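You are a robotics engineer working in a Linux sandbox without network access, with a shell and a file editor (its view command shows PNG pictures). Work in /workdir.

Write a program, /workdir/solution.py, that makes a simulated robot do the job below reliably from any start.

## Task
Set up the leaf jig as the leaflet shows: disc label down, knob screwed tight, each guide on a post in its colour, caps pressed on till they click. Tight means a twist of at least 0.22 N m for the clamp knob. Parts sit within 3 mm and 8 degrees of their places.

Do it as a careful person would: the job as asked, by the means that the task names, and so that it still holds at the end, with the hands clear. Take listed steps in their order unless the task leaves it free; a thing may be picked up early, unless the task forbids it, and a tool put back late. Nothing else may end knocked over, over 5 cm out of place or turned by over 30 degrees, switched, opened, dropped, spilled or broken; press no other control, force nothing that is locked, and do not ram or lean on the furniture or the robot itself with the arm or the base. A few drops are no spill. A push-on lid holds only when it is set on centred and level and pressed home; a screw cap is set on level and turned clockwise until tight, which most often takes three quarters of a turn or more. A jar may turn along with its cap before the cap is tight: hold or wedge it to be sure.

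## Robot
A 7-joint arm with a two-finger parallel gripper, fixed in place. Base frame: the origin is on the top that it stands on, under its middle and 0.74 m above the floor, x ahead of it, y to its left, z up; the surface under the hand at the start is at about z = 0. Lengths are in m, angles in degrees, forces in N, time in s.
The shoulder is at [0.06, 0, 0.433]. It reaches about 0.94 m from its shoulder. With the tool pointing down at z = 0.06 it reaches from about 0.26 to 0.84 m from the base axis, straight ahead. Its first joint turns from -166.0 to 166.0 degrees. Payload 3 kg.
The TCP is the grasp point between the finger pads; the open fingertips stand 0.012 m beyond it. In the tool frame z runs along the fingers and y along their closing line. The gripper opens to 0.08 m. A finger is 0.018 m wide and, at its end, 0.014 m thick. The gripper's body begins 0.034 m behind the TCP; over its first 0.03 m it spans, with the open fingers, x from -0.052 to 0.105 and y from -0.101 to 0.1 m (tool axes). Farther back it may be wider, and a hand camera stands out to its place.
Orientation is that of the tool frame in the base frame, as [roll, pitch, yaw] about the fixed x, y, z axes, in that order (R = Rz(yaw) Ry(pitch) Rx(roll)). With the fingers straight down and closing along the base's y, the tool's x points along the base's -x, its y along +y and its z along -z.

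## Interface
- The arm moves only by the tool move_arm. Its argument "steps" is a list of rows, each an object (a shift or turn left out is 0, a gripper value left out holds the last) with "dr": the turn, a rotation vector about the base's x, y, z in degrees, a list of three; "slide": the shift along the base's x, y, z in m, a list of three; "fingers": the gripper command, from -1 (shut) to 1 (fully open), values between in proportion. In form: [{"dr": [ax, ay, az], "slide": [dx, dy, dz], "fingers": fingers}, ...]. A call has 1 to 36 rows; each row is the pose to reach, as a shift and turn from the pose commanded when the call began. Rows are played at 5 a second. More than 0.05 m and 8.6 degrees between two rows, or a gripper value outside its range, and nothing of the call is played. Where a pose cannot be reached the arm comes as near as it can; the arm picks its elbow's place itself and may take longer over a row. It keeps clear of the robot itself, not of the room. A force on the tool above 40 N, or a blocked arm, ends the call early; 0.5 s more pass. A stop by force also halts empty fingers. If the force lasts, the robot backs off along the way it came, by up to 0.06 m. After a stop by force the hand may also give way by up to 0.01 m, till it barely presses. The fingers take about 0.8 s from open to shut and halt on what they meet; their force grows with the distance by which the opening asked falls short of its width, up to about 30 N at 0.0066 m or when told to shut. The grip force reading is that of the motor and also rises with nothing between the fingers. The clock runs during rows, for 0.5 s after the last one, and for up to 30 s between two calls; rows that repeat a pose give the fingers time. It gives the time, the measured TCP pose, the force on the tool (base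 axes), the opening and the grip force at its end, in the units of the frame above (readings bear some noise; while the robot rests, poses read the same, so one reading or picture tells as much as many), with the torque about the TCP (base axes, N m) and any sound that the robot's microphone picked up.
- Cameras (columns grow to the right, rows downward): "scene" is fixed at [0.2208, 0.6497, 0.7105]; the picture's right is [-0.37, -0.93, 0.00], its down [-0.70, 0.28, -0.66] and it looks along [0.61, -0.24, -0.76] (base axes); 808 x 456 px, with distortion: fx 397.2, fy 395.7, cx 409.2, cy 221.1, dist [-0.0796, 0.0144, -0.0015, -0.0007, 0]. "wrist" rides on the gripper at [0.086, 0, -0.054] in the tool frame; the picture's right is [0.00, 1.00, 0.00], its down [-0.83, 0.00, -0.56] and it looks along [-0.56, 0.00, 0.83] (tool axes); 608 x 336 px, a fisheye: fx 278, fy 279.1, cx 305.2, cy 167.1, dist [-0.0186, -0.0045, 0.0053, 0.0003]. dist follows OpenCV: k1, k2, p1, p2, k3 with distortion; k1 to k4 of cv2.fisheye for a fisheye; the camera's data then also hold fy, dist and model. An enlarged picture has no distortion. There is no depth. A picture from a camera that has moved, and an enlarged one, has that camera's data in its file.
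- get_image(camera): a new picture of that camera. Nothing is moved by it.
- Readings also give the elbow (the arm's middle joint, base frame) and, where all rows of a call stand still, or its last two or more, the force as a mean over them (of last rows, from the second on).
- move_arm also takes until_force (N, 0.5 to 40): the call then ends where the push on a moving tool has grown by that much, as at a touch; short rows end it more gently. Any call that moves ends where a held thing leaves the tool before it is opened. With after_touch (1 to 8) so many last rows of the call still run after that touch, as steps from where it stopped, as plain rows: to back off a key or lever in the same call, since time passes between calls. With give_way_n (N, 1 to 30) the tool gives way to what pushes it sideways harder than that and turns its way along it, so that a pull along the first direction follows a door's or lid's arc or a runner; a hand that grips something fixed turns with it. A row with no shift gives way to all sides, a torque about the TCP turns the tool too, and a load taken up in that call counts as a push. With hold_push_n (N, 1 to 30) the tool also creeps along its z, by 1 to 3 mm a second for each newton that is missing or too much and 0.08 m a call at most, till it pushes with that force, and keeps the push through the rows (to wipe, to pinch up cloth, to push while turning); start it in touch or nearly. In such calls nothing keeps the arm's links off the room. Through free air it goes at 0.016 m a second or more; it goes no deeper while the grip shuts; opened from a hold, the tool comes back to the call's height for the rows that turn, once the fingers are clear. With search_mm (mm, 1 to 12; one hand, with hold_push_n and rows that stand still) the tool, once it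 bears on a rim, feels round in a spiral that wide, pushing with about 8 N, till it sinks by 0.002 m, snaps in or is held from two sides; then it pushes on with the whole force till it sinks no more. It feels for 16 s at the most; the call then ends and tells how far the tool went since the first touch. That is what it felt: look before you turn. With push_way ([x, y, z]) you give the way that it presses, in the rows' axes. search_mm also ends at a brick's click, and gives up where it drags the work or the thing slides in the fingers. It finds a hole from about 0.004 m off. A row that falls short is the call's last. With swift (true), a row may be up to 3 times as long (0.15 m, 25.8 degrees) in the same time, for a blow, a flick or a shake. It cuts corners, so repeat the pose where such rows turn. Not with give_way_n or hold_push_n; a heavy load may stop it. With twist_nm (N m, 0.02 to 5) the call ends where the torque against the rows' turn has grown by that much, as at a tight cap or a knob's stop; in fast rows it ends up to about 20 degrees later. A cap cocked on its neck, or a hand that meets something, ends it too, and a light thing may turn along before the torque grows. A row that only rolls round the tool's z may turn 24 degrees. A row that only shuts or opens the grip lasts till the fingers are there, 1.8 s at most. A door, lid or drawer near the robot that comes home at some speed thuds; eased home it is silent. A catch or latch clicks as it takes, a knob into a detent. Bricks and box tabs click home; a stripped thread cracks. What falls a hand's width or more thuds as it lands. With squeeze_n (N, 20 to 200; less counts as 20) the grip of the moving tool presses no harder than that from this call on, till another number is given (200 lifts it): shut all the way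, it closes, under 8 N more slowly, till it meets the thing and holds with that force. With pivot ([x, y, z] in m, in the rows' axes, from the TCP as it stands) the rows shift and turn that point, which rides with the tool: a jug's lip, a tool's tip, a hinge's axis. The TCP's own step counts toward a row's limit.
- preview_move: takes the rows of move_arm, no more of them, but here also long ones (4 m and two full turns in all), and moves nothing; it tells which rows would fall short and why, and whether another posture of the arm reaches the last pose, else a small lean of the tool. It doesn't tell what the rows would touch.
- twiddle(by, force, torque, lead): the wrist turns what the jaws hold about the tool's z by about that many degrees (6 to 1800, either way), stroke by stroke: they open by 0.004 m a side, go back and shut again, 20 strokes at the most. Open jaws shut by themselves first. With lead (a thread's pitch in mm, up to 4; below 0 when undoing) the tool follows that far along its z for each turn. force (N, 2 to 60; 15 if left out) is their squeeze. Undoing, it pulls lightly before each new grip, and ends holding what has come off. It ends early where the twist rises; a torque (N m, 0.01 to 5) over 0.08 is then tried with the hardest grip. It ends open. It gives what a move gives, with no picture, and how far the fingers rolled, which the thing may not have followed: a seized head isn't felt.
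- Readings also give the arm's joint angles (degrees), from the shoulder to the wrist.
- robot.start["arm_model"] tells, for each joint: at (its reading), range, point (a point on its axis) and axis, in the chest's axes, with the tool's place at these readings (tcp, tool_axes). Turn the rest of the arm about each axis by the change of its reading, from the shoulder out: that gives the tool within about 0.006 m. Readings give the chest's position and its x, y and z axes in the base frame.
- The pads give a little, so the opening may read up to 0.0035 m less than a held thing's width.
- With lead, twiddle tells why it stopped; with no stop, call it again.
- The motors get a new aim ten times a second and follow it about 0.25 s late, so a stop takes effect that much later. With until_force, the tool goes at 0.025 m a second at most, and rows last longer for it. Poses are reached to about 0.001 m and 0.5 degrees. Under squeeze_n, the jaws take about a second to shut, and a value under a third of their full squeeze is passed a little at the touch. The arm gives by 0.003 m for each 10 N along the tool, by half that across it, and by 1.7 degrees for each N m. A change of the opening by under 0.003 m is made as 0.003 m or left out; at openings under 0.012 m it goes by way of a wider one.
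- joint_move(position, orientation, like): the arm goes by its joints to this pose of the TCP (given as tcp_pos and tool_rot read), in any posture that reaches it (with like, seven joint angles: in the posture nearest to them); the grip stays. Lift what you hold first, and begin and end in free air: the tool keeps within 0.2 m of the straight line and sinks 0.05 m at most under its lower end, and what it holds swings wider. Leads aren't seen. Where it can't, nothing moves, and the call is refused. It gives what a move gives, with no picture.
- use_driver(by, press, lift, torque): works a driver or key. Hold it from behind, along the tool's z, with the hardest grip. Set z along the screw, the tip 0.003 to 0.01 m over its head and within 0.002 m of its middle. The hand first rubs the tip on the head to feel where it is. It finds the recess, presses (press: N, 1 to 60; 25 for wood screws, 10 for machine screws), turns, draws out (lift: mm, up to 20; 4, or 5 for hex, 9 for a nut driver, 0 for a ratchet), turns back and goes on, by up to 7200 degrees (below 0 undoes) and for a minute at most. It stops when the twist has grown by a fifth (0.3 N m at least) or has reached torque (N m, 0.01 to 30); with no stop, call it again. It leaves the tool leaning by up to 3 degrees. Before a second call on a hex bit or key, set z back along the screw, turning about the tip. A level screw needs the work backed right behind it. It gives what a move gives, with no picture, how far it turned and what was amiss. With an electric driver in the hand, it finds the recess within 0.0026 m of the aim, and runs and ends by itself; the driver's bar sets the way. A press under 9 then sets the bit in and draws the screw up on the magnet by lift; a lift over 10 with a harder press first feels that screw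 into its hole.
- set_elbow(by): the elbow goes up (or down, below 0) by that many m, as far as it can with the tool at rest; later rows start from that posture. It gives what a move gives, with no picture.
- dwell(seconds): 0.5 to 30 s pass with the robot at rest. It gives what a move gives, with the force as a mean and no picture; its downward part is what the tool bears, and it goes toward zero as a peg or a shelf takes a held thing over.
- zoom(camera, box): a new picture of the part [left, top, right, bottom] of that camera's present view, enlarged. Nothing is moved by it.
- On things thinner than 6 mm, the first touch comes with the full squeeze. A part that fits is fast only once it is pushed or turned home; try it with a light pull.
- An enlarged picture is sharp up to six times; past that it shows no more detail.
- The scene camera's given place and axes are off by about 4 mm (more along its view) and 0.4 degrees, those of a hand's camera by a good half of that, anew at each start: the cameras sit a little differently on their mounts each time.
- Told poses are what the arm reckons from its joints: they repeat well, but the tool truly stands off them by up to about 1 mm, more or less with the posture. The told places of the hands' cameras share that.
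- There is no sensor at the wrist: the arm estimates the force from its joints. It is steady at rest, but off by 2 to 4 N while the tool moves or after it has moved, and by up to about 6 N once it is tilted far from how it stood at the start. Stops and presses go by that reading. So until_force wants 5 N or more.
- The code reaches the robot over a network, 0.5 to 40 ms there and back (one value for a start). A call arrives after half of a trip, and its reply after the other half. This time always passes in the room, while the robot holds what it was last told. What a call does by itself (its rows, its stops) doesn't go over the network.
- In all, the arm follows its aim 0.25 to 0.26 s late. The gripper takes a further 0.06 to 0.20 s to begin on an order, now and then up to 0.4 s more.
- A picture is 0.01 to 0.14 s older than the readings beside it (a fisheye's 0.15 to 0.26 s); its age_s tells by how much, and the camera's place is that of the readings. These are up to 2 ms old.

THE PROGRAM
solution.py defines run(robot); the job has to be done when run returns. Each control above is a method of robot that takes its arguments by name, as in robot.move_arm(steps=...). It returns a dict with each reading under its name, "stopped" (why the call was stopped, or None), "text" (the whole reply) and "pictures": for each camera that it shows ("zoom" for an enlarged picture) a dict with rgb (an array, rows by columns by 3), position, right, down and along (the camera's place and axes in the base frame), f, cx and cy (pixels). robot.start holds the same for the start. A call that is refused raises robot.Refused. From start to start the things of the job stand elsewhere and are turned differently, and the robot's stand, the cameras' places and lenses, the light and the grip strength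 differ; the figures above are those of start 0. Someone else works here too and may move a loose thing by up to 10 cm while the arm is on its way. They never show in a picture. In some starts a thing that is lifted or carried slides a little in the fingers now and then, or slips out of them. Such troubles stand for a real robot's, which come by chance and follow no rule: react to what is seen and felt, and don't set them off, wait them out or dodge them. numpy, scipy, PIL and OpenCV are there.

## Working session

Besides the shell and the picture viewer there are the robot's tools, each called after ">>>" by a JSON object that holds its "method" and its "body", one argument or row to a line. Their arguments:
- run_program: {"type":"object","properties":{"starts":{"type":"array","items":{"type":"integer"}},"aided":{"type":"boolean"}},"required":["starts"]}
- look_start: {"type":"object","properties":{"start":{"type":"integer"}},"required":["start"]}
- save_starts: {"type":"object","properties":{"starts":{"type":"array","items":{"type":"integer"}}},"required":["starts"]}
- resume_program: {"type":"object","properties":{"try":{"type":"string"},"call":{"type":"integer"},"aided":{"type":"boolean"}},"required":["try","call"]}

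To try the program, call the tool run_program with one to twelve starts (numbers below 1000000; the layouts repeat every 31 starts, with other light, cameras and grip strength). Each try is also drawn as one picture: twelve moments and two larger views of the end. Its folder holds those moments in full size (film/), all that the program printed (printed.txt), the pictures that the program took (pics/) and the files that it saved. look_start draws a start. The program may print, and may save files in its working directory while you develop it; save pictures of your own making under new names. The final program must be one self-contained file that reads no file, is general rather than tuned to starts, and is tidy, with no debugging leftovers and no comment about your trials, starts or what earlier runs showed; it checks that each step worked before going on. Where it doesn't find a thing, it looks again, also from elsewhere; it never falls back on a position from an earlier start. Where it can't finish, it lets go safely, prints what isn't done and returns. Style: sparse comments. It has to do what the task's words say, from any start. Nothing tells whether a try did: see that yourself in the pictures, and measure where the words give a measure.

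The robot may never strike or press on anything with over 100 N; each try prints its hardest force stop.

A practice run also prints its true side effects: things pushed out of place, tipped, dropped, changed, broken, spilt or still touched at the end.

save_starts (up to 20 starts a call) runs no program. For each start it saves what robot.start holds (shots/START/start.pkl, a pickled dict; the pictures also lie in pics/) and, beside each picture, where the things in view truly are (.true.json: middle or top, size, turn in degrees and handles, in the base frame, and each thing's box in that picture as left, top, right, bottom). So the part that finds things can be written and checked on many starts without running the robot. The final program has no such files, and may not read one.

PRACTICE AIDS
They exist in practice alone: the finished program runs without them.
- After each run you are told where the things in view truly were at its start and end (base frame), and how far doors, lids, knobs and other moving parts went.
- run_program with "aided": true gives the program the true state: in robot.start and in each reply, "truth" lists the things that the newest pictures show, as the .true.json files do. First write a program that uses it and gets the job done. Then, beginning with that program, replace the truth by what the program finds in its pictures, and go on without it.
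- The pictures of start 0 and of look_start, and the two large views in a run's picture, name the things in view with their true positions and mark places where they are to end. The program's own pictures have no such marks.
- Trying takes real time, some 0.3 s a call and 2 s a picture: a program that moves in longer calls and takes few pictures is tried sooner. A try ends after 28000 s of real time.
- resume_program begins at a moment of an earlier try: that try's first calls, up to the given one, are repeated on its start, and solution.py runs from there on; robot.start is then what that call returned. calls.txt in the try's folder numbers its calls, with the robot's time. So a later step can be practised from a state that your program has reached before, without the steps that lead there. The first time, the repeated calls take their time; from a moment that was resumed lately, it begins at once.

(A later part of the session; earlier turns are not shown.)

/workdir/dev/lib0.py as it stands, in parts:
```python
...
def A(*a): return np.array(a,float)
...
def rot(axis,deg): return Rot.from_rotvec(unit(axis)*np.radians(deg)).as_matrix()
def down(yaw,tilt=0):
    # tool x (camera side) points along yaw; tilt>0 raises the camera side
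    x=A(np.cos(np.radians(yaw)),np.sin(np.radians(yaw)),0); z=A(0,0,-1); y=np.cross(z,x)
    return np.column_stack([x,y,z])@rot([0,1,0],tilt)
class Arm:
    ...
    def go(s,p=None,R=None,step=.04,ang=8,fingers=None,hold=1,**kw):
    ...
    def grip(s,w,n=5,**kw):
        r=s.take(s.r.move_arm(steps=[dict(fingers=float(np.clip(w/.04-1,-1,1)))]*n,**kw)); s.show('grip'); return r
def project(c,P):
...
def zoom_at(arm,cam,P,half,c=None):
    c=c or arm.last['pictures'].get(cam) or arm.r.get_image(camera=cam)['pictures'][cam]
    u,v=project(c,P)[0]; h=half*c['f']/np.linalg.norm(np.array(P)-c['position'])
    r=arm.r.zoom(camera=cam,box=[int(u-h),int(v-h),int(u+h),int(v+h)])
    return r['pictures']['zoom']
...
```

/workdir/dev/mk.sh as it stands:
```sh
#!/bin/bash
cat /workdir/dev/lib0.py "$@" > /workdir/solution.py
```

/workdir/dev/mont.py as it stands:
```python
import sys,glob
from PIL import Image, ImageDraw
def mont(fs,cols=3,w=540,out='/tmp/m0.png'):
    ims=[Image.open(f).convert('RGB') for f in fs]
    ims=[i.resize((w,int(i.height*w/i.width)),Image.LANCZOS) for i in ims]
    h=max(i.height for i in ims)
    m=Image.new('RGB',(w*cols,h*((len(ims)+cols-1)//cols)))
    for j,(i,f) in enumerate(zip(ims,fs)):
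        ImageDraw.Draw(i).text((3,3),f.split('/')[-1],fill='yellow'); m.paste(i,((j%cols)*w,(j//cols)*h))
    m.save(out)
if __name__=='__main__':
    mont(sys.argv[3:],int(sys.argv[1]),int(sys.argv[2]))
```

>>> {"method": "run_program", "body": {
  "starts": [1],
  "aided": true
}}

```text
start 1: the program crashed; ended at 4 s after 3 calls; force stops 0; side effects: none; picture: runs/004_start1/film.png
truly, at the start (base frame, m): leaf jig base middle [0.265, 0.42, 0.029], turned -90.0 degrees; recordable disc middle [0.336, 0.635, 0.071], turned 90.0 degrees; red arc guide middle [0.182, 0.692, 0.019], turned -33.0 degrees; blue arc guide middle [0.179, 0.578, 0.017], turned -56.0 degrees; red arc guide middle [0.249, 0.271, 0.019], turned -153.0 degrees; blue arc guide middle [0.232, 0.157, 0.019], turned -180.0 degrees; black post cap middle [0.342, 0.751, 0.007], turned 162.0 degrees; black post cap middle [0.328, 0.548, 0.019], turned 150.0 degrees; black post cap middle [0.383, 0.245, 0.009], turned -88.0 degrees; black post cap middle [0.376, 0.217, 0.007], turned 146.0 degrees; clamp knob middle [0.335, 0.167, 0.029], turned -99.0 degrees; leaf jig leaflet middle [0.518, 0.439, 0.133], turned -94.0 degrees; jig knob board middle [0.275, 0.205, 0.006], turned -90.0 degrees
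truly, at the end (base frame, m): leaf jig base middle [0.265, 0.42, 0.029], turned -90.0 degrees; recordable disc middle [0.336, 0.635, 0.071], turned 90.0 degrees; red arc guide middle [0.182, 0.692, 0.019], turned -33.0 degrees; blue arc guide middle [0.179, 0.578, 0.017], turned -56.0 degrees; red arc guide middle [0.249, 0.271, 0.019], turned -153.0 degrees; blue arc guide middle [0.232, 0.157, 0.019], turned -180.0 degrees; black post cap middle [0.342, 0.751, 0.007], turned 162.0 degrees; black post cap middle [0.328, 0.548, 0.019], turned 150.0 degrees; black post cap middle [0.383, 0.245, 0.009], turned -88.0 degrees; black post cap middle [0.376, 0.217, 0.007], turned 146.0 degrees; clamp knob middle [0.335, 0.167, 0.029], turned -99.0 degrees; jig disc board middle [0.275, 0.635, 0.016], turned -90.0 degrees; leaf jig leaflet middle [0.518, 0.439, 0.133], turned -94.0 degrees
go 2.1 [0.2996, 0.4198, 0.2] [-179.8, 0.0, -179.8] F [-1.0, 0.8, 0.9] T [-0.05, -0.18, 0.09] w 0.0799 0.0 q [50.7, 14.3, 8.9, 140.5, -5.3, 25.5, 63.9] 
1.2273590564727783 dict_keys(['stopped', 'text', 't', 'tcp_pos', 'tool_rot', 'ft_force', 'wrist_torque', 'width', 'gripper_force', 'joint angles', 'elbow', "joints allow a turn about the tool's z of", 'chest position', 'chest axes', 'truth', 'pictures']) dict_keys([]) t: 2.1
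tcp_pos: [0.2996, 0.4198, 0.2]
tool_rot: [-179.8, 0.0, -179.8]
ft_force: [-1.0, 0.8, 0.9]
wrist_torque: [-0.05, -0.18, 0.09]
width: 0.0799
gripper_force: 0.0
joint angles: [50.7, 14.3, 8.9, 140.5, -5.3, 25.5, 63.9]
elbow: [0.1499, 0.1299, 0.719]
joints allow a turn about the tool's z of: [60.0, -310.0]
chest position: [0.0001, 0.0, 0.4329]
chest axes: [[1.0, 0.0001, 0.0], [-0.0001, 1.0, 0.0], [0.0, 0.0, 1.0]]
go 4.0 [0.3004, 0.5498, 0.3603] [179.9, 0.0, 179.7] F [-1.0, -0.4, -0.2] T [-0.12, -0.06, 0.02] w 0.0799 0.0 q [54.3, 13.2, 12.8, 112.5, -3.5, 54.6, 69.0] 
Traceback (most recent call last):
  File "solution.py", line 67, in run
    zoom_at(a,'scene',a.p+A(0,0,.05),.13,sc)
    ~~~~~~~^^^^^^^^^^^^^^^^^^^^^^^^^^^^^^^^^
  File "solution.py", line 55, in zoom_at
    r=arm.r.zoom(camera=cam,box=[int(u-h),int(v-h),int(u+h),int(v+h)])
Refused: -89 is not a number from 0 to 456
```

```bash
cd /workdir/dev; python3 - <<'E'
s=open('lib0.py').read()
s=s.replace("""    r=arm.r.zoom(camera=cam,box=[int(u-h),int(v-h),int(u+h),int(v+h)])
""","""    H,W=c['rgb'].shape[:2]; h=min(h,H/2-1); u=np.clip(u,h,W-h); v=np.clip(v,h,H-h)
    r=arm.r.zoom(camera=cam,box=[int(u-h),int(v-h),int(u+h),int(v+h)])
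""")
open('lib0.py','w').write(s)
E
cat > e1.py <<'E'
def run(robot):
    a=Arm(robot)
    sc=robot.start['pictures']['scene']
    B=A(.51,.162,0)
    a.go(A(.45,.1,.35),down(180))
    P=A(.45,.12,.33)
    d=P+A(0,0,.05)-sc['position']; az=np.degrees(np.arctan2(d[1],d[0])); el=np.degrees(np.arcsin(-d[2]/np.linalg.norm(d)))
    print(az,el)
    side=np.cross(A(0,0,1),d)
    for yaw in (az+180,az+270):
        a.go(P,rot(side,el)@down(yaw))
        zoom_at(a,'scene',a.p+a.R@A(0,0,-.08),.15,sc)
        zoom_at(a,'scene',a.p+a.R@A(0,0,-.02),.06,sc)
    a.grip(0)
    zoom_at(a,'scene',a.p+a.R@A(0,0,-.02),.06,sc)
    a.go(P,rot(side,el)@down(az+180))
    zoom_at(a,'scene',a.p+a.R@A(0,0,-.02),.06,sc)
    a.grip(.08)
    R=down(180+34)
    a.go(B+A(0,0,.2),R)
    a.go(B+A(0,0,.085),R)
    c=robot.get_image(camera='wrist')['pictures']['wrist']
    t=time.time()
    zoom_at(a,'wrist',B+A(0,0,.04),.035,c)
    print(time.time()-t)
    for k in range(4):
        zoom_at(a,'wrist',B+rot([0,0,1],124+90*k)@A(.058,.058,.035),.03,c)
    print(robot.preview_move(steps=[dict(slide=[.1,0,0]),dict(slide=[.9,0,0])]))
E
./mk.sh e1.py
```

```text
(no output)
```

>>> {"method": "run_program", "body": {
  "starts": [14]
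}}

```text
start 14: the program ran to its end; ended at 21 s after 21 calls; force stops 0; side effects: none; picture: runs/005_start14/film.png
truly, at the start (base frame, m): leaf jig base middle [0.51, 0.162, 0.029], turned 124.0 degrees; recordable disc middle [0.722, 0.246, 0.071], turned 45.0 degrees; red arc guide middle [0.732, 0.452, 0.007], turned -178.0 degrees; blue arc guide middle [0.608, 0.283, 0.019], turned -137.0 degrees; red arc guide middle [0.39, 0.044, 0.019], turned 136.0 degrees; blue arc guide middle [0.321, -0.023, 0.019], turned 136.0 degrees; black post cap middle [0.649, 0.351, 0.019], turned -11.0 degrees; black post cap middle [0.697, 0.259, 0.019], turned 57.0 degrees; black post cap middle [0.275, -0.133, 0.009], turned 171.0 degrees; black post cap middle [0.379, -0.103, 0.019], turned -107.0 degrees; clamp knob middle [0.502, -0.015, 0.029], turned 22.0 degrees; leaf jig leaflet middle [0.703, -0.057, 0.133], turned -139.0 degrees; jig knob board middle [0.385, -0.018, 0.006], turned -134.0 degrees; orange club t-shirt middle [0.214, -0.265, 0.039], its own corners (two of the hem, then the upper outer ends) [[0.135, -0.208, 0.006], [0.186, -0.283, 0.006], [0.221, -0.362, 0.005], [0.246, -0.182, 0.005]], the middle of its top edge [0.31, -0.309, 0.015], 21% lying open; shirt basket middle [0.212, -0.269, 0.033], turned -135.0 degrees
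truly, at the end (base frame, m): leaf jig base middle [0.51, 0.162, 0.029], turned 124.0 degrees; recordable disc middle [0.722, 0.246, 0.071], turned 45.0 degrees; red arc guide middle [0.732, 0.452, 0.007], turned -178.0 degrees; blue arc guide middle [0.608, 0.283, 0.019], turned -137.0 degrees; red arc guide middle [0.39, 0.044, 0.019], turned 136.0 degrees; blue arc guide middle [0.321, -0.023, 0.019], turned 136.0 degrees; black post cap middle [0.649, 0.351, 0.019], turned -11.0 degrees; black post cap middle [0.697, 0.259, 0.019], turned 57.0 degrees; black post cap middle [0.275, -0.133, 0.009], turned 171.0 degrees; black post cap middle [0.379, -0.103, 0.019], turned -107.0 degrees; clamp knob middle [0.502, -0.015, 0.029], turned 22.0 degrees; jig disc board middle [0.679, 0.29, 0.016], turned -135.0 degrees; jig knob board middle [0.385, -0.018, 0.006], turned -134.0 degrees; leaf jig leaflet middle [0.703, -0.057, 0.133], turned -139.0 degrees
go 2.1 [0.4495, 0.1006, 0.35] [180.0, 0.0, 180.0] F [-1.5, -2.4, -0.9] T [0.24, -0.16, -0.07] w 0.0801 0.0 q [21.8, -18.8, -7.5, 151.7, -3.3, 47.0, 17.0] 
-66.58224637132528 16.506673159433007
go 4.7 [0.4505, 0.1189, 0.3301] [179.9, -16.7, 113.4] F [-0.8, -0.8, 0.3] T [-0.05, -0.05, -0.12] w 0.0801 0.0 q [17.4, -13.3, -5.7, 149.5, 20.2, 48.8, 64.4] 
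go 7.9 [0.4502, 0.1206, 0.3296] [163.4, 0.3, -156.6] F [-0.6, -0.7, -0.3] T [-0.02, -0.07, -0.07] w 0.0801 0.0 q [29.2, -14.0, -17.3, 149.9, 16.6, 47.6, -22.7] 
grip 10.3 [0.4502, 0.1206, 0.3295] [163.4, 0.3, -156.6] F [-0.6, -0.8, -0.2] T [0.0, -0.08, -0.08] w 0.0 29.9 q [29.2, -14.0, -17.3, 149.9, 16.6, 47.6, -22.6] 
go 13.5 [0.4496, 0.1199, 0.3302] [-179.7, -16.6, 113.5] F [-1.5, -1.6, 0.3] T [0.01, -0.12, -0.09] w 0.0 30.1 q [18.2, -13.3, -6.3, 149.3, 19.6, 49.2, 65.0] 
grip 15.8 [0.4496, 0.12, 0.33] [-179.7, -16.6, 113.5] F [-1.3, -1.6, 0.1] T [0.01, -0.1, -0.09] w 0.0797 0.0 q [18.2, -13.2, -6.3, 149.3, 19.6, 49.2, 65.0] 
go 19.2 [0.5104, 0.1623, 0.201] [179.9, -0.2, -146.2] F [-2.0, -0.8, 0.3] T [-0.01, -0.23, -0.07] w 0.0797 0.0 q [21.6, 13.5, -1.6, 141.4, 1.0, 25.3, -14.7] 
go 20.5 [0.5096, 0.1614, 0.0839] [179.7, 0.1, -146.2] F [-1.2, -1.5, 0.7] T [0.05, -0.08, -0.09] w 0.0797 0.1 q [21.5, 32.7, -1.0, 137.0, 4.7, 10.2, -17.8] 
0.6413905620574951
{'stopped': None, 'text': 'would fall short: row 2 (row 2: the arm is stretched; short by 0.572 m and 0.0 degrees; no clear posture reaches the last pose from here)', 'would fall short': 'row 2 (row 2: the arm is stretched; short by 0.572 m and 0.0 degrees; no clear posture reaches the last pose from here)', 'pictures': {}}
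```

```bash
cd /workdir; ls runs/005_start14/pics/*.png; python3 dev/mont.py 2 808 $(ls runs/005_start14/pics/*zoom.png | head -6)
```

```text
runs/005_start14/pics/000_scene.png
runs/005_start14/pics/000_wrist.png
runs/005_start14/pics/003_zoom.png
runs/005_start14/pics/004_zoom.png
runs/005_start14/pics/007_zoom.png
runs/005_start14/pics/008_zoom.png
runs/005_start14/pics/010_zoom.png
runs/005_start14/pics/013_zoom.png
runs/005_start14/pics/018_wrist.png
runs/005_start14/pics/019_zoom.png
runs/005_start14/pics/020_zoom.png
runs/005_start14/pics/021_zoom.png
runs/005_start14/pics/022_zoom.png
runs/005_start14/pics/023_zoom.png
```

View /tmp/m0.png

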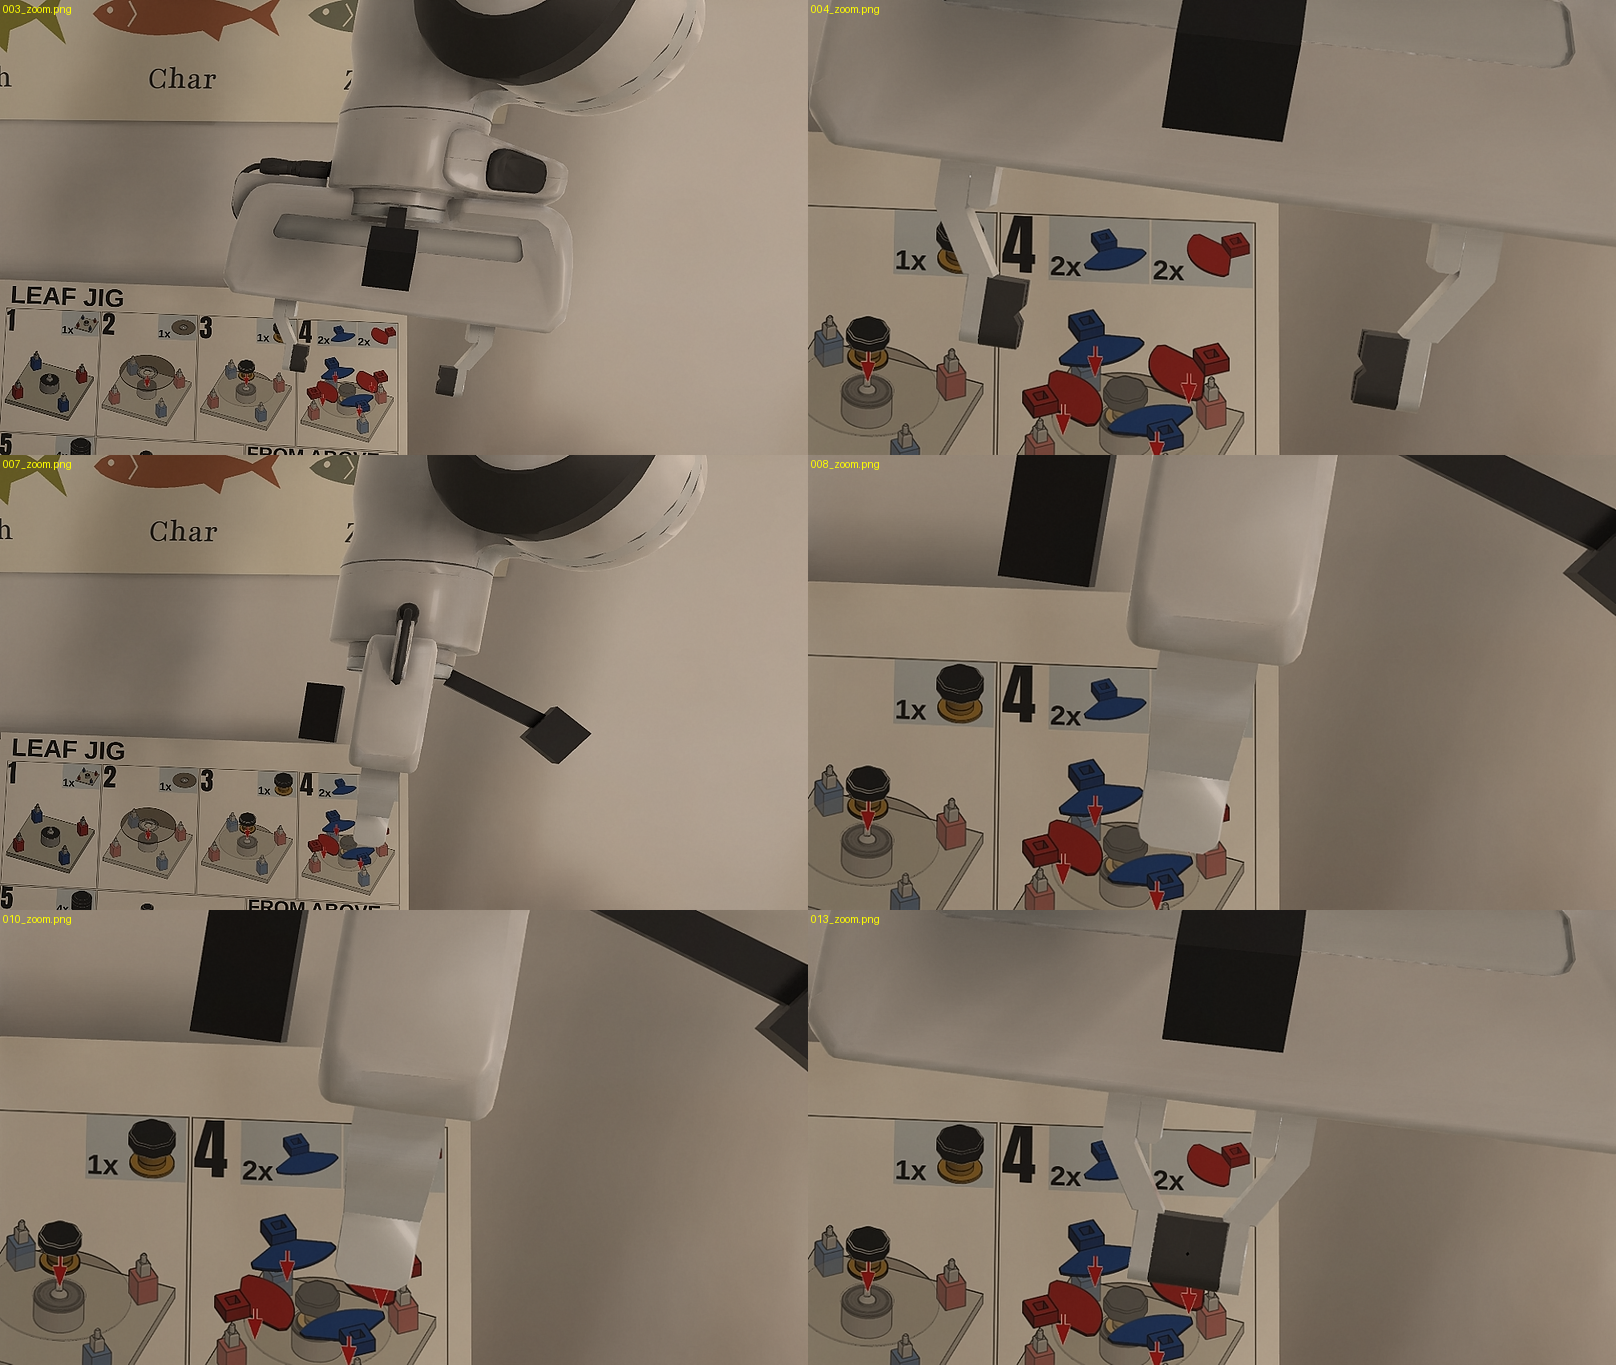

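```bash
cd /workdir/dev; cat > util.py <<'E'
import json, numpy as np, cv2
from lib0 import *
def load(f):
    f=f.replace('.png','')
    c=json.load(open(f+'.json'))
    for k in ('position','right','down','along'): c[k]=np.array(c[k])
    c['rgb']=cv2.imread(f+'.png')[:,:,::-1].copy()
    return c
def rectify(c,O,ex,ey,xr,yr,res,grid=.01,gain=1.):
    xs=np.arange(xr[0],xr[1],res); ys=np.arange(yr[0],yr[1],res)
    X,Y=np.meshgrid(xs,ys)
    P=O+X.reshape(-1,1)*ex+Y.reshape(-1,1)*ey
    uv=project(c,P).astype(np.float32).reshape(*X.shape,2)
    im=cv2.remap(c['rgb'],uv[...,0],uv[...,1],cv2.INTER_CUBIC)
    im=np.clip(im*float(gain),0,255).astype(np.uint8)
    if grid:
        o=im.copy()
        for g in np.arange(np.ceil(xr[0]/grid),xr[1]/grid):
            u=int(round((g*grid-xr[0])/res)); cv2.line(o,(u,0),(u,im.shape[0]),(0,255,0) if g else (255,0,0),1)
        for g in np.arange(np.ceil(yr[0]/grid),yr[1]/grid):
            u=int(round((g*grid-yr[0])/res)); cv2.line(o,(0,u),(im.shape[1],u),(0,255,0) if g else (255,0,0),1)
        im=cv2.addWeighted(im,.75,o,.25,0)
        for g in np.arange(np.ceil(xr[0]/grid),xr[1]/grid):
            u=int(round((g*grid-xr[0])/res))
            if grid/res>30 or g%2==0: cv2.putText(im,f'{g*grid*1000:.0f}',(u+1,10),0,.35,(255,255,0))
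        for g in np.arange(np.ceil(yr[0]/grid),yr[1]/grid):
            u=int(round((g*grid-yr[0])/res)); cv2.putText(im,f'{g*grid*1000:.0f}',(0,u-1),0,.35,(255,255,0))
    return im
def save(ims,f='/tmp/m0.png',cols=None):
    cols=cols or len(ims)
    h=max(i.shape[0] for i in ims); w=max(i.shape[1] for i in ims)
    m=np.zeros((h*((len(ims)+cols-1)//cols),w*cols,3),np.uint8)
    for j,i in enumerate(ims):
        if i.ndim==2: i=np.dstack([i]*3)
        m[(j//cols)*h:(j//cols)*h+i.shape[0],(j%cols)*w:(j%cols)*w+i.shape[1]]=i
    cv2.imwrite(f,m[:,:,::-1])
E
python3 - <<'E'
from util import *
d='../runs/005_start14/pics/'
R1=Rot.from_euler('xyz',[179.9,-16.7,113.4],degrees=True).as_matrix();p1=A(0.4505,0.1189,0.3301)
R2=Rot.from_euler('xyz',[163.4,0.3,-156.6],degrees=True).as_matrix();p2=A(0.4502,0.1206,0.3296)
save([rectify(load(d+'003_zoom'),p1,R1[:,1],R1[:,2],(-.14,.14),(-.22,.03),.0004),rectify(load(d+'007_zoom'),p2,R2[:,0],R2[:,2],(-.14,.14),(-.22,.03),.0004),
rectify(load(d+'004_zoom'),p1,R1[:,1],R1[:,2],(-.105,.0),(-.06,.03),.00015),rectify(load(d+'008_zoom'),p2,R2[:,0],R2[:,2],(-.06,.045),(-.07,.02),.00015)],cols=2)
E
python3 mont.py 3 540 $(ls ../runs/005_start14/pics/*.png | tail -6); cp /tmp/m0.png /tmp/m1.png
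python3 - <<'E'
from util import *
d='../runs/005_start14/pics/'
R1=Rot.from_euler('xyz',[179.9,-16.7,113.4],degrees=True).as_matrix();p1=A(0.4505,0.1189,0.3301)
R2=Rot.from_euler('xyz',[163.4,0.3,-156.6],degrees=True).as_matrix();p2=A(0.4502,0.1206,0.3296)
save([rectify(load(d+'003_zoom'),p1,R1[:,1],R1[:,2],(-.14,.14),(-.22,.03),.0004),rectify(load(d+'007_zoom'),p2,R2[:,0],R2[:,2],(-.14,.14),(-.22,.03),.0004),
rectify(load(d+'004_zoom'),p1,R1[:,1],R1[:,2],(-.105,.0),(-.06,.03),.00015),rectify(load(d+'008_zoom'),p2,R2[:,0],R2[:,2],(-.06,.045),(-.07,.02),.00015)],cols=2)
E
```

```text
(no output)
```

View /tmp/m0.png

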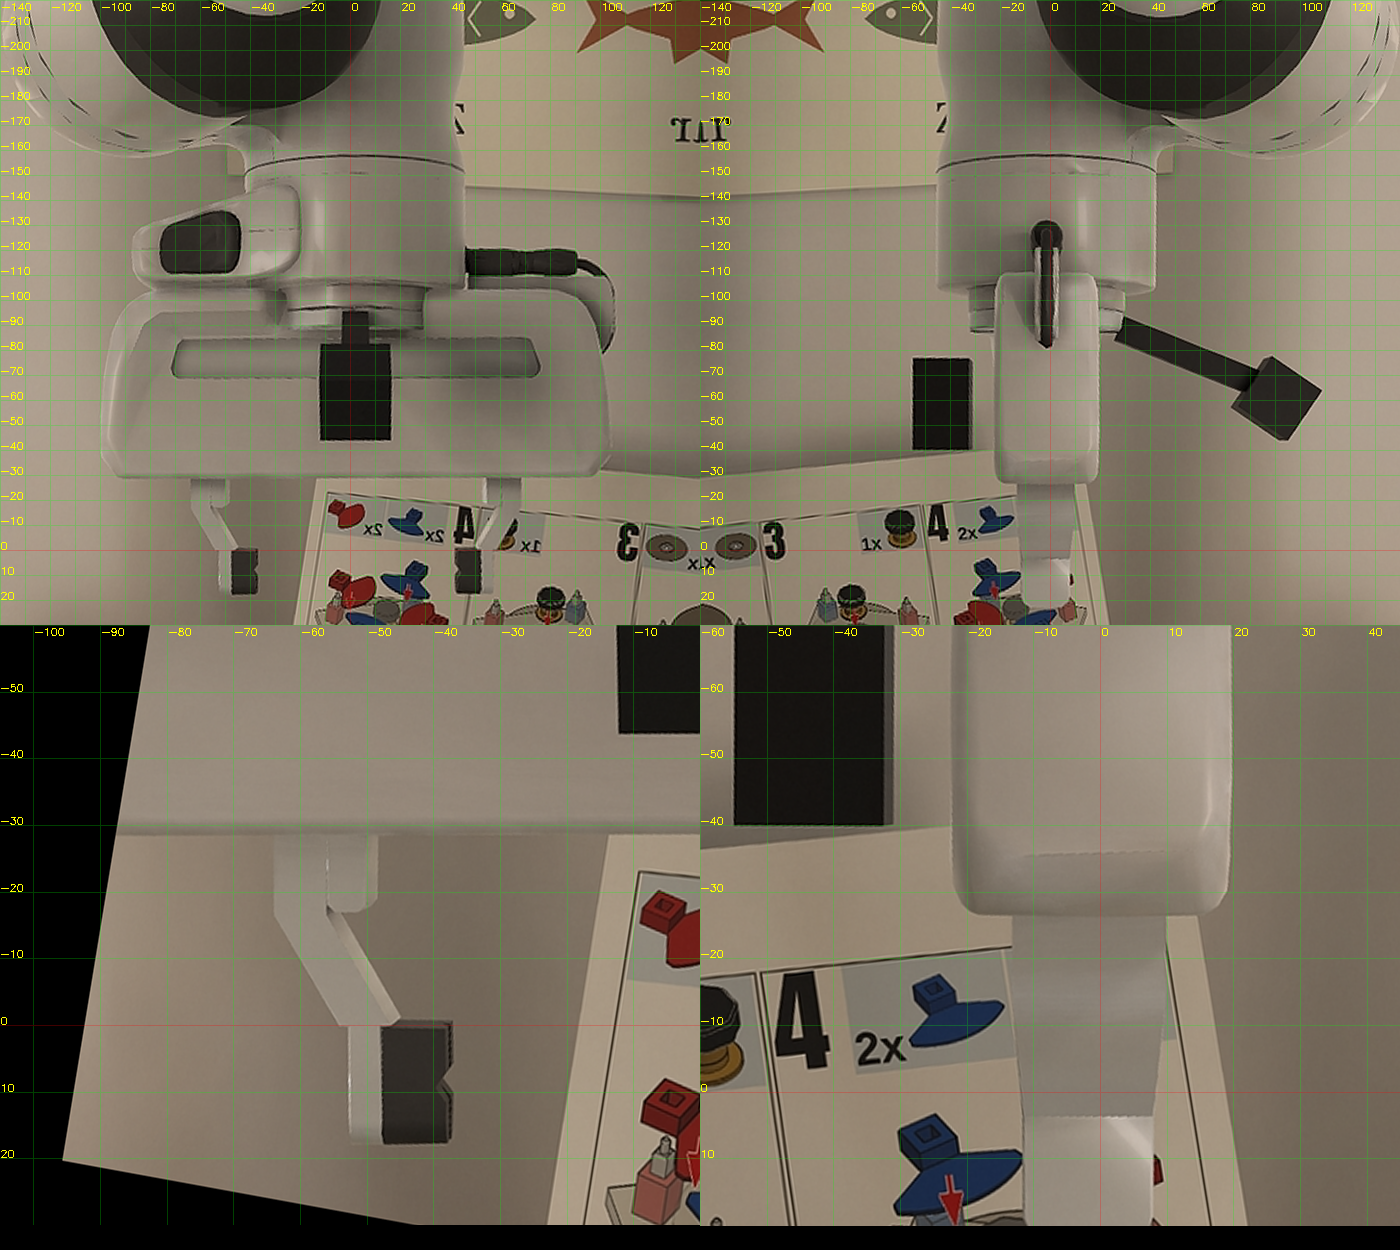

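View /tmp/m1.png

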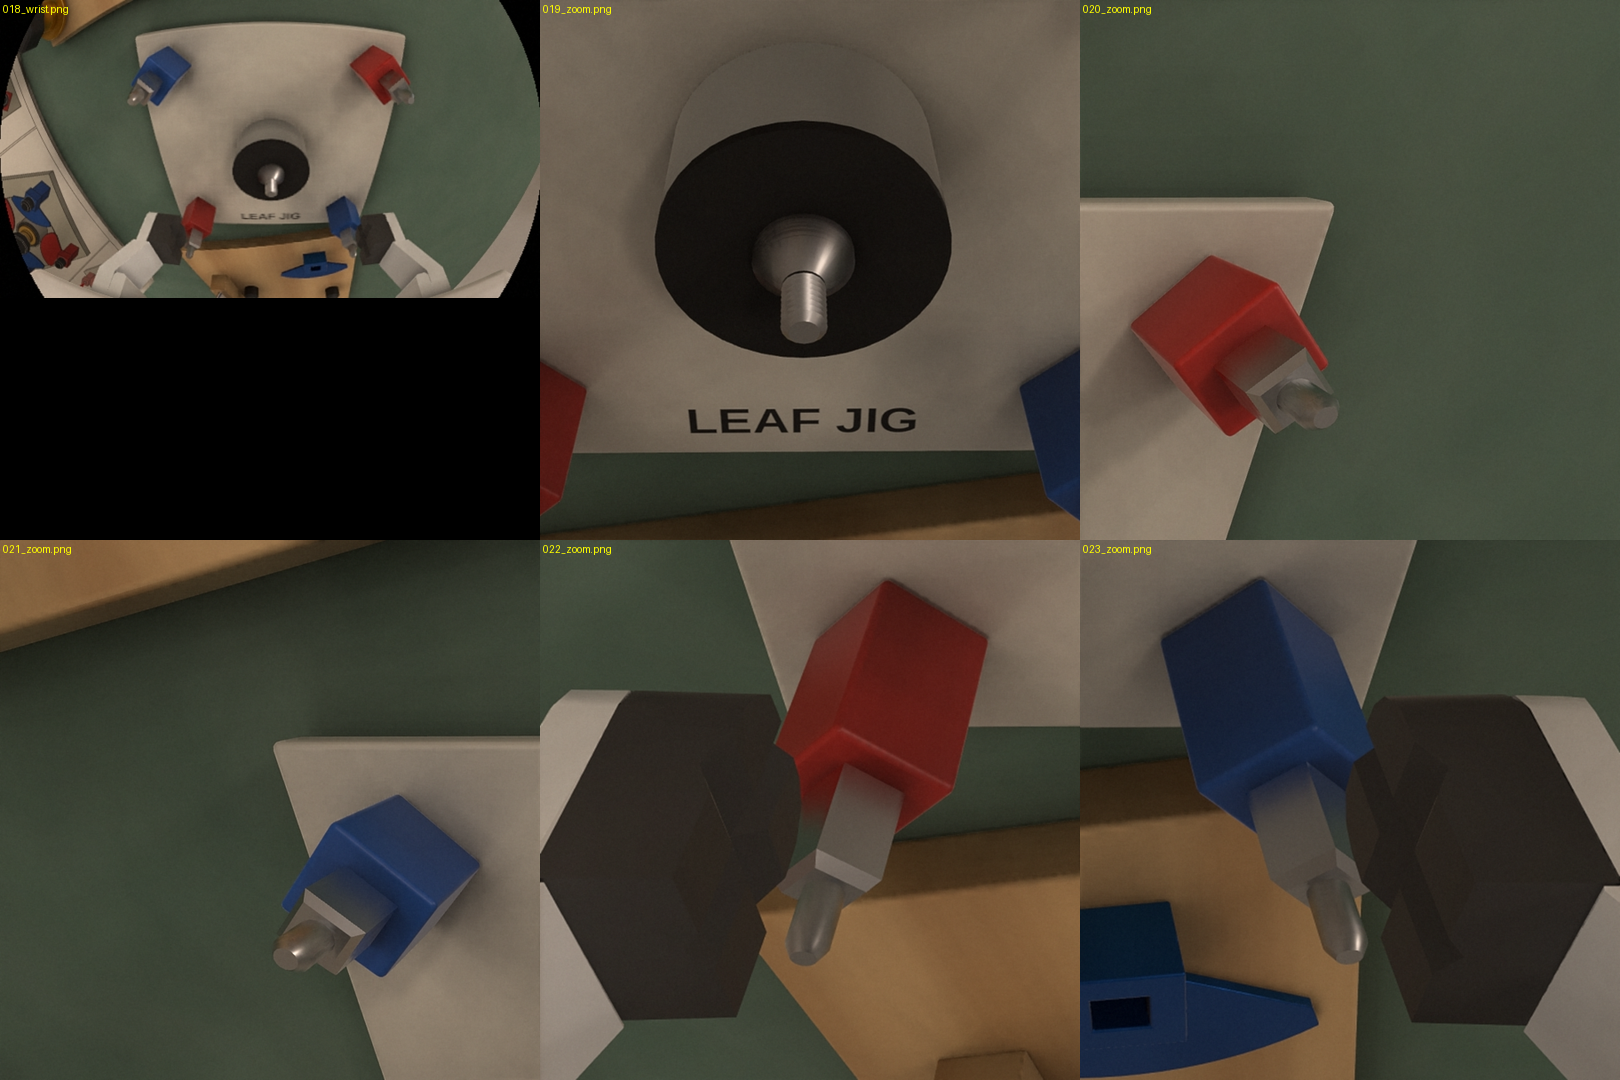

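```bash
cd /workdir/dev; cat > e2.py <<'E'
def view(a,P,yaw,tilt,dist):
    R=down(yaw,tilt); along=R@A(-.5609,0,.8278)
    p=np.array(P)-along*dist-R@A(.086,0,-.0555)
    if np.linalg.norm((p-a.p)[:2])>.1 or np.linalg.norm(Rot.from_matrix(R@a.R.T).as_rotvec(degrees=True))>20:
        a.go(A(*a.p[:2],max(a.p[2],.17)))
        a.go(A(*p[:2],max(p[2],.17)),R)
    a.go(p,R,hold=2)
    return a.r.get_image(camera='wrist')['pictures']['wrist']
def run(robot):
    a=Arm(robot); B=A(.265,.47,0)
    a.go(A(.28,.4,.25))
    for yaw,tilt in ((180,0),(180,30),(180,-25),(270,0),(330,0),(270,0),(180,0),(110,0)):
        c=view(a,B+A(0,0,.03),yaw,tilt,.185 if tilt>=0 else .2)
        zoom_at(a,'wrist',B+A(0,0,.03),.11,c)
        if yaw==180 and tilt!=0:
            zoom_at(a,'wrist',B+A(0,0,.03),.035,c)
            zoom_at(a,'wrist',B+A(-.056,.056,.035),.035,c)
    for P in (A(0.258,0.322,0.015),A(0.233,0.21,0.015),A(0.396,0.352,0.007),A(0.284,0.182,0.019),A(0.451,0.2,0.017)):
        for tilt in (34,-20):
            c=view(a,P,180 if P[0]>.27 else 120,tilt,.17)
            zoom_at(a,'wrist',P,.05 if P[2]==.015 else .03,c)
    c=view(a,A(.336,.685,.06),180,-10,.28)
    zoom_at(a,'wrist',A(.336,.685,.06),.08,c)
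    zoom_at(a,'wrist',A(.336,.685,.071),.03,c)
E
./mk.sh e2.py
```

```text
(no output)
```

>>> {"method": "run_program", "body": {
  "starts": [7]
}}

```text
start 7: the program ran to its end; ended at 95 s after 99 calls; force stops 0; side effects: none; picture: runs/006_start7/film.png
truly, at the start (base frame, m): leaf jig base middle [0.265, 0.47, 0.029], turned -90.0 degrees; recordable disc middle [0.336, 0.685, 0.071], turned 90.0 degrees; red arc guide middle [0.179, 0.757, 0.017], turned -100.0 degrees; blue arc guide middle [0.216, 0.614, 0.019], turned 163.0 degrees; red arc guide middle [0.258, 0.322, 0.019], turned -15.0 degrees; blue arc guide middle [0.233, 0.21, 0.019], turned 178.0 degrees; black post cap middle [0.288, 0.712, 0.019], turned 93.0 degrees; black post cap middle [0.3, 0.605, 0.019], turned -90.0 degrees; black post cap middle [0.396, 0.352, 0.007], turned -154.0 degrees; black post cap middle [0.284, 0.182, 0.019], turned -82.0 degrees; clamp knob middle [0.451, 0.2, 0.017], turned 28.0 degrees; jig knob board middle [0.278, 0.257, 0.006], turned -92.0 degrees; leaf jig leaflet middle [0.512, 0.525, 0.133], turned -92.0 degrees; orange club t-shirt middle [0.339, -0.036, 0.039], its own corners (two of the hem, then the upper outer ends) [[0.242, -0.051, 0.006], [0.331, -0.069, 0.006], [0.412, -0.1, 0.005], [0.303, 0.045, 0.005]], the middle of its top edge [0.438, 0.001, 0.015], 21% lying open; shirt basket middle [0.34, -0.04, 0.033], turned -90.0 degrees
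truly, at the end (base frame, m): leaf jig base middle [0.265, 0.47, 0.029], turned -90.0 degrees; recordable disc middle [0.336, 0.685, 0.071], turned 90.0 degrees; red arc guide middle [0.179, 0.757, 0.017], turned -100.0 degrees; blue arc guide middle [0.216, 0.614, 0.019], turned 163.0 degrees; red arc guide middle [0.258, 0.322, 0.019], turned -15.0 degrees; blue arc guide middle [0.233, 0.21, 0.019], turned 178.0 degrees; black post cap middle [0.288, 0.712, 0.019], turned 93.0 degrees; black post cap middle [0.3, 0.605, 0.019], turned -90.0 degrees; black post cap middle [0.396, 0.352, 0.007], turned -154.0 degrees; black post cap middle [0.284, 0.182, 0.019], turned -82.0 degrees; clamp knob middle [0.451, 0.2, 0.017], turned 28.0 degrees; jig disc board middle [0.275, 0.685, 0.016], turned -90.0 degrees; leaf jig leaflet middle [0.54, 0.521, 0.133], turned -85.0 degrees
] F [-1.2, 1.0, 0.1] T [-0.33, -0.33, -0.17] w 0.08 0.1 q [-84.5, -44.0, 154.4, 134.9, 78.9, -2.0, -1.7] 
go 70.8 [0.3574, 0.3515, 0.1704] [-179.9, 19.8, 179.8] F [-2.1, 0.9, -1.3] T [-0.11, -0.41, -0.3] w 0.08 0.0 q [-60.2, -36.4, 128.0, 145.2, 60.0, 10.1, 16.2] 
go 72.9 [0.3239, 0.1821, 0.1699] [179.8, -33.8, -179.9] F [-2.2, -1.8, -1.6] T [0.13, -0.09, -0.2] w 0.08 0.1 q [-88.3, -25.3, 120.3, 146.9, 42.8, 62.4, -6.4] 
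go 74.2 [0.3247, 0.1821, 0.0951] [180.0, -34.1, 179.7] F [-3.2, -0.8, -2.4] T [0.15, -0.2, -0.19] w 0.08 0.1 q [-98.9, -39.0, 134.4, 141.8, 55.5, 60.0, -15.0] 
go 75.4 [0.3243, 0.1821, 0.1699] [179.9, -34.0, 179.7] F [-1.7, -1.3, -0.9] T [0.17, -0.21, -0.37] w 0.08 0.1 q [-88.8, -25.3, 120.7, 146.7, 42.7, 62.5, -6.0] 
go 78.0 [0.246, 0.1822, 0.17] [-179.5, 19.8, -179.9] F [-1.5, 1.1, -0.9] T [-0.05, -0.33, -0.3] w 0.08 0.1 q [-45.9, -23.1, 125.4, 162.8, 134.7, -1.4, -52.5] 
go 79.3 [0.2464, 0.182, 0.0961] [179.7, 20.0, 179.8] F [0.4, 1.6, -0.3] T [-0.29, -0.1, -0.27] w 0.08 0.0 q [-53.7, -42.6, 138.1, 157.2, 147.1, 12.9, -55.1] 
go 80.6 [0.2461, 0.1821, 0.1694] [179.7, 20.0, 179.8] F [-1.5, 0.8, -0.2] T [-0.09, -0.44, -0.28] w 0.08 0.1 q [-45.8, -23.3, 124.2, 162.3, 139.3, -0.9, -58.0] 
go 83.7 [0.4909, 0.1989, 0.1703] [179.8, -33.8, -179.6] F [-3.3, -1.1, 0.0] T [-0.03, -0.49, -0.14] w 0.08 0.1 q [-112.4, -44.1, 130.0, 114.5, 42.1, 78.5, -8.8] 
go 85.0 [0.4912, 0.201, 0.0926] [-180.0, -34.1, 179.8] F [-3.0, -1.2, -1.6] T [0.13, -0.28, -0.21] w 0.08 0.1 q [-117.6, -53.0, 137.1, 110.7, 47.6, 73.8, -10.7] 
go 86.2 [0.4909, 0.2007, 0.1703] [180.0, -34.0, 179.8] F [-2.9, 0.5, 0.1] T [0.02, -0.47, -0.12] w 0.08 0.0 q [-113.1, -43.7, 130.9, 114.3, 41.6, 78.4, -7.8] 
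go 88.4 [0.4133, 0.1994, 0.17] [-179.7, 20.0, -179.8] F [-0.9, 1.5, -1.7] T [-0.19, -0.32, -0.25] w 0.08 0.0 q [-88.9, -26.3, 139.7, 147.9, 101.5, 0.1, -46.0] 
go 89.7 [0.4132, 0.2004, 0.0938] [179.5, 20.0, 179.9] F [-1.4, 1.9, 0.6] T [-0.26, -0.23, -0.11] w 0.08 0.0 q [-85.5, -46.1, 138.2, 140.3, 124.9, 13.2, -59.6] 
go 90.9 [0.4138, 0.2008, 0.17] [179.5, 20.0, 179.9] F [-2.5, 0.1, -2.6] T [-0.06, -0.56, -0.22] w 0.08 0.1 q [-85.0, -27.7, 135.8, 148.0, 102.5, 2.7, -46.0] 
go 94.2 [0.2345, 0.6849, 0.221] [-179.6, 9.9, 180.0] F [-1.7, 0.1, -0.5] T [-0.02, -0.38, -0.15] w 0.08 0.1 q [-59.3, -60.9, 122.5, 87.7, 46.3, 57.5, 54.8] 
go 95.3 [0.2358, 0.6852, 0.2214] [180.0, 10.3, 180.0] F [-1.2, -0.6, -1.2] T [-0.09, -0.31, -0.22] w 0.08 0.0 q [-59.1, -60.9, 122.4, 88.0, 46.4, 56.8, 54.6]
```

```bash
cd /workdir; ls runs/006_start7/pics/*zoom.png | xargs -n1 basename | tr '\n' ' '; python3 dev/mont.py 4 420 $(ls runs/006_start7/pics/*zoom.png | head -12); cp /tmp/m0.png /tmp/m1.png;  python3 dev/mont.py 4 420 $(ls runs/006_start7/pics/*zoom.png | tail -12)
```

```text
004_zoom.png 010_zoom.png 011_zoom.png 012_zoom.png 018_zoom.png 019_zoom.png 020_zoom.png 026_zoom.png 031_zoom.png 037_zoom.png 043_zoom.png 049_zoom.png 054_zoom.png 060_zoom.png 066_zoom.png 072_zoom.png 078_zoom.png 084_zoom.png 089_zoom.png 095_zoom.png 101_zoom.png 107_zoom.png 113_zoom.png 114_zoom.png 
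```

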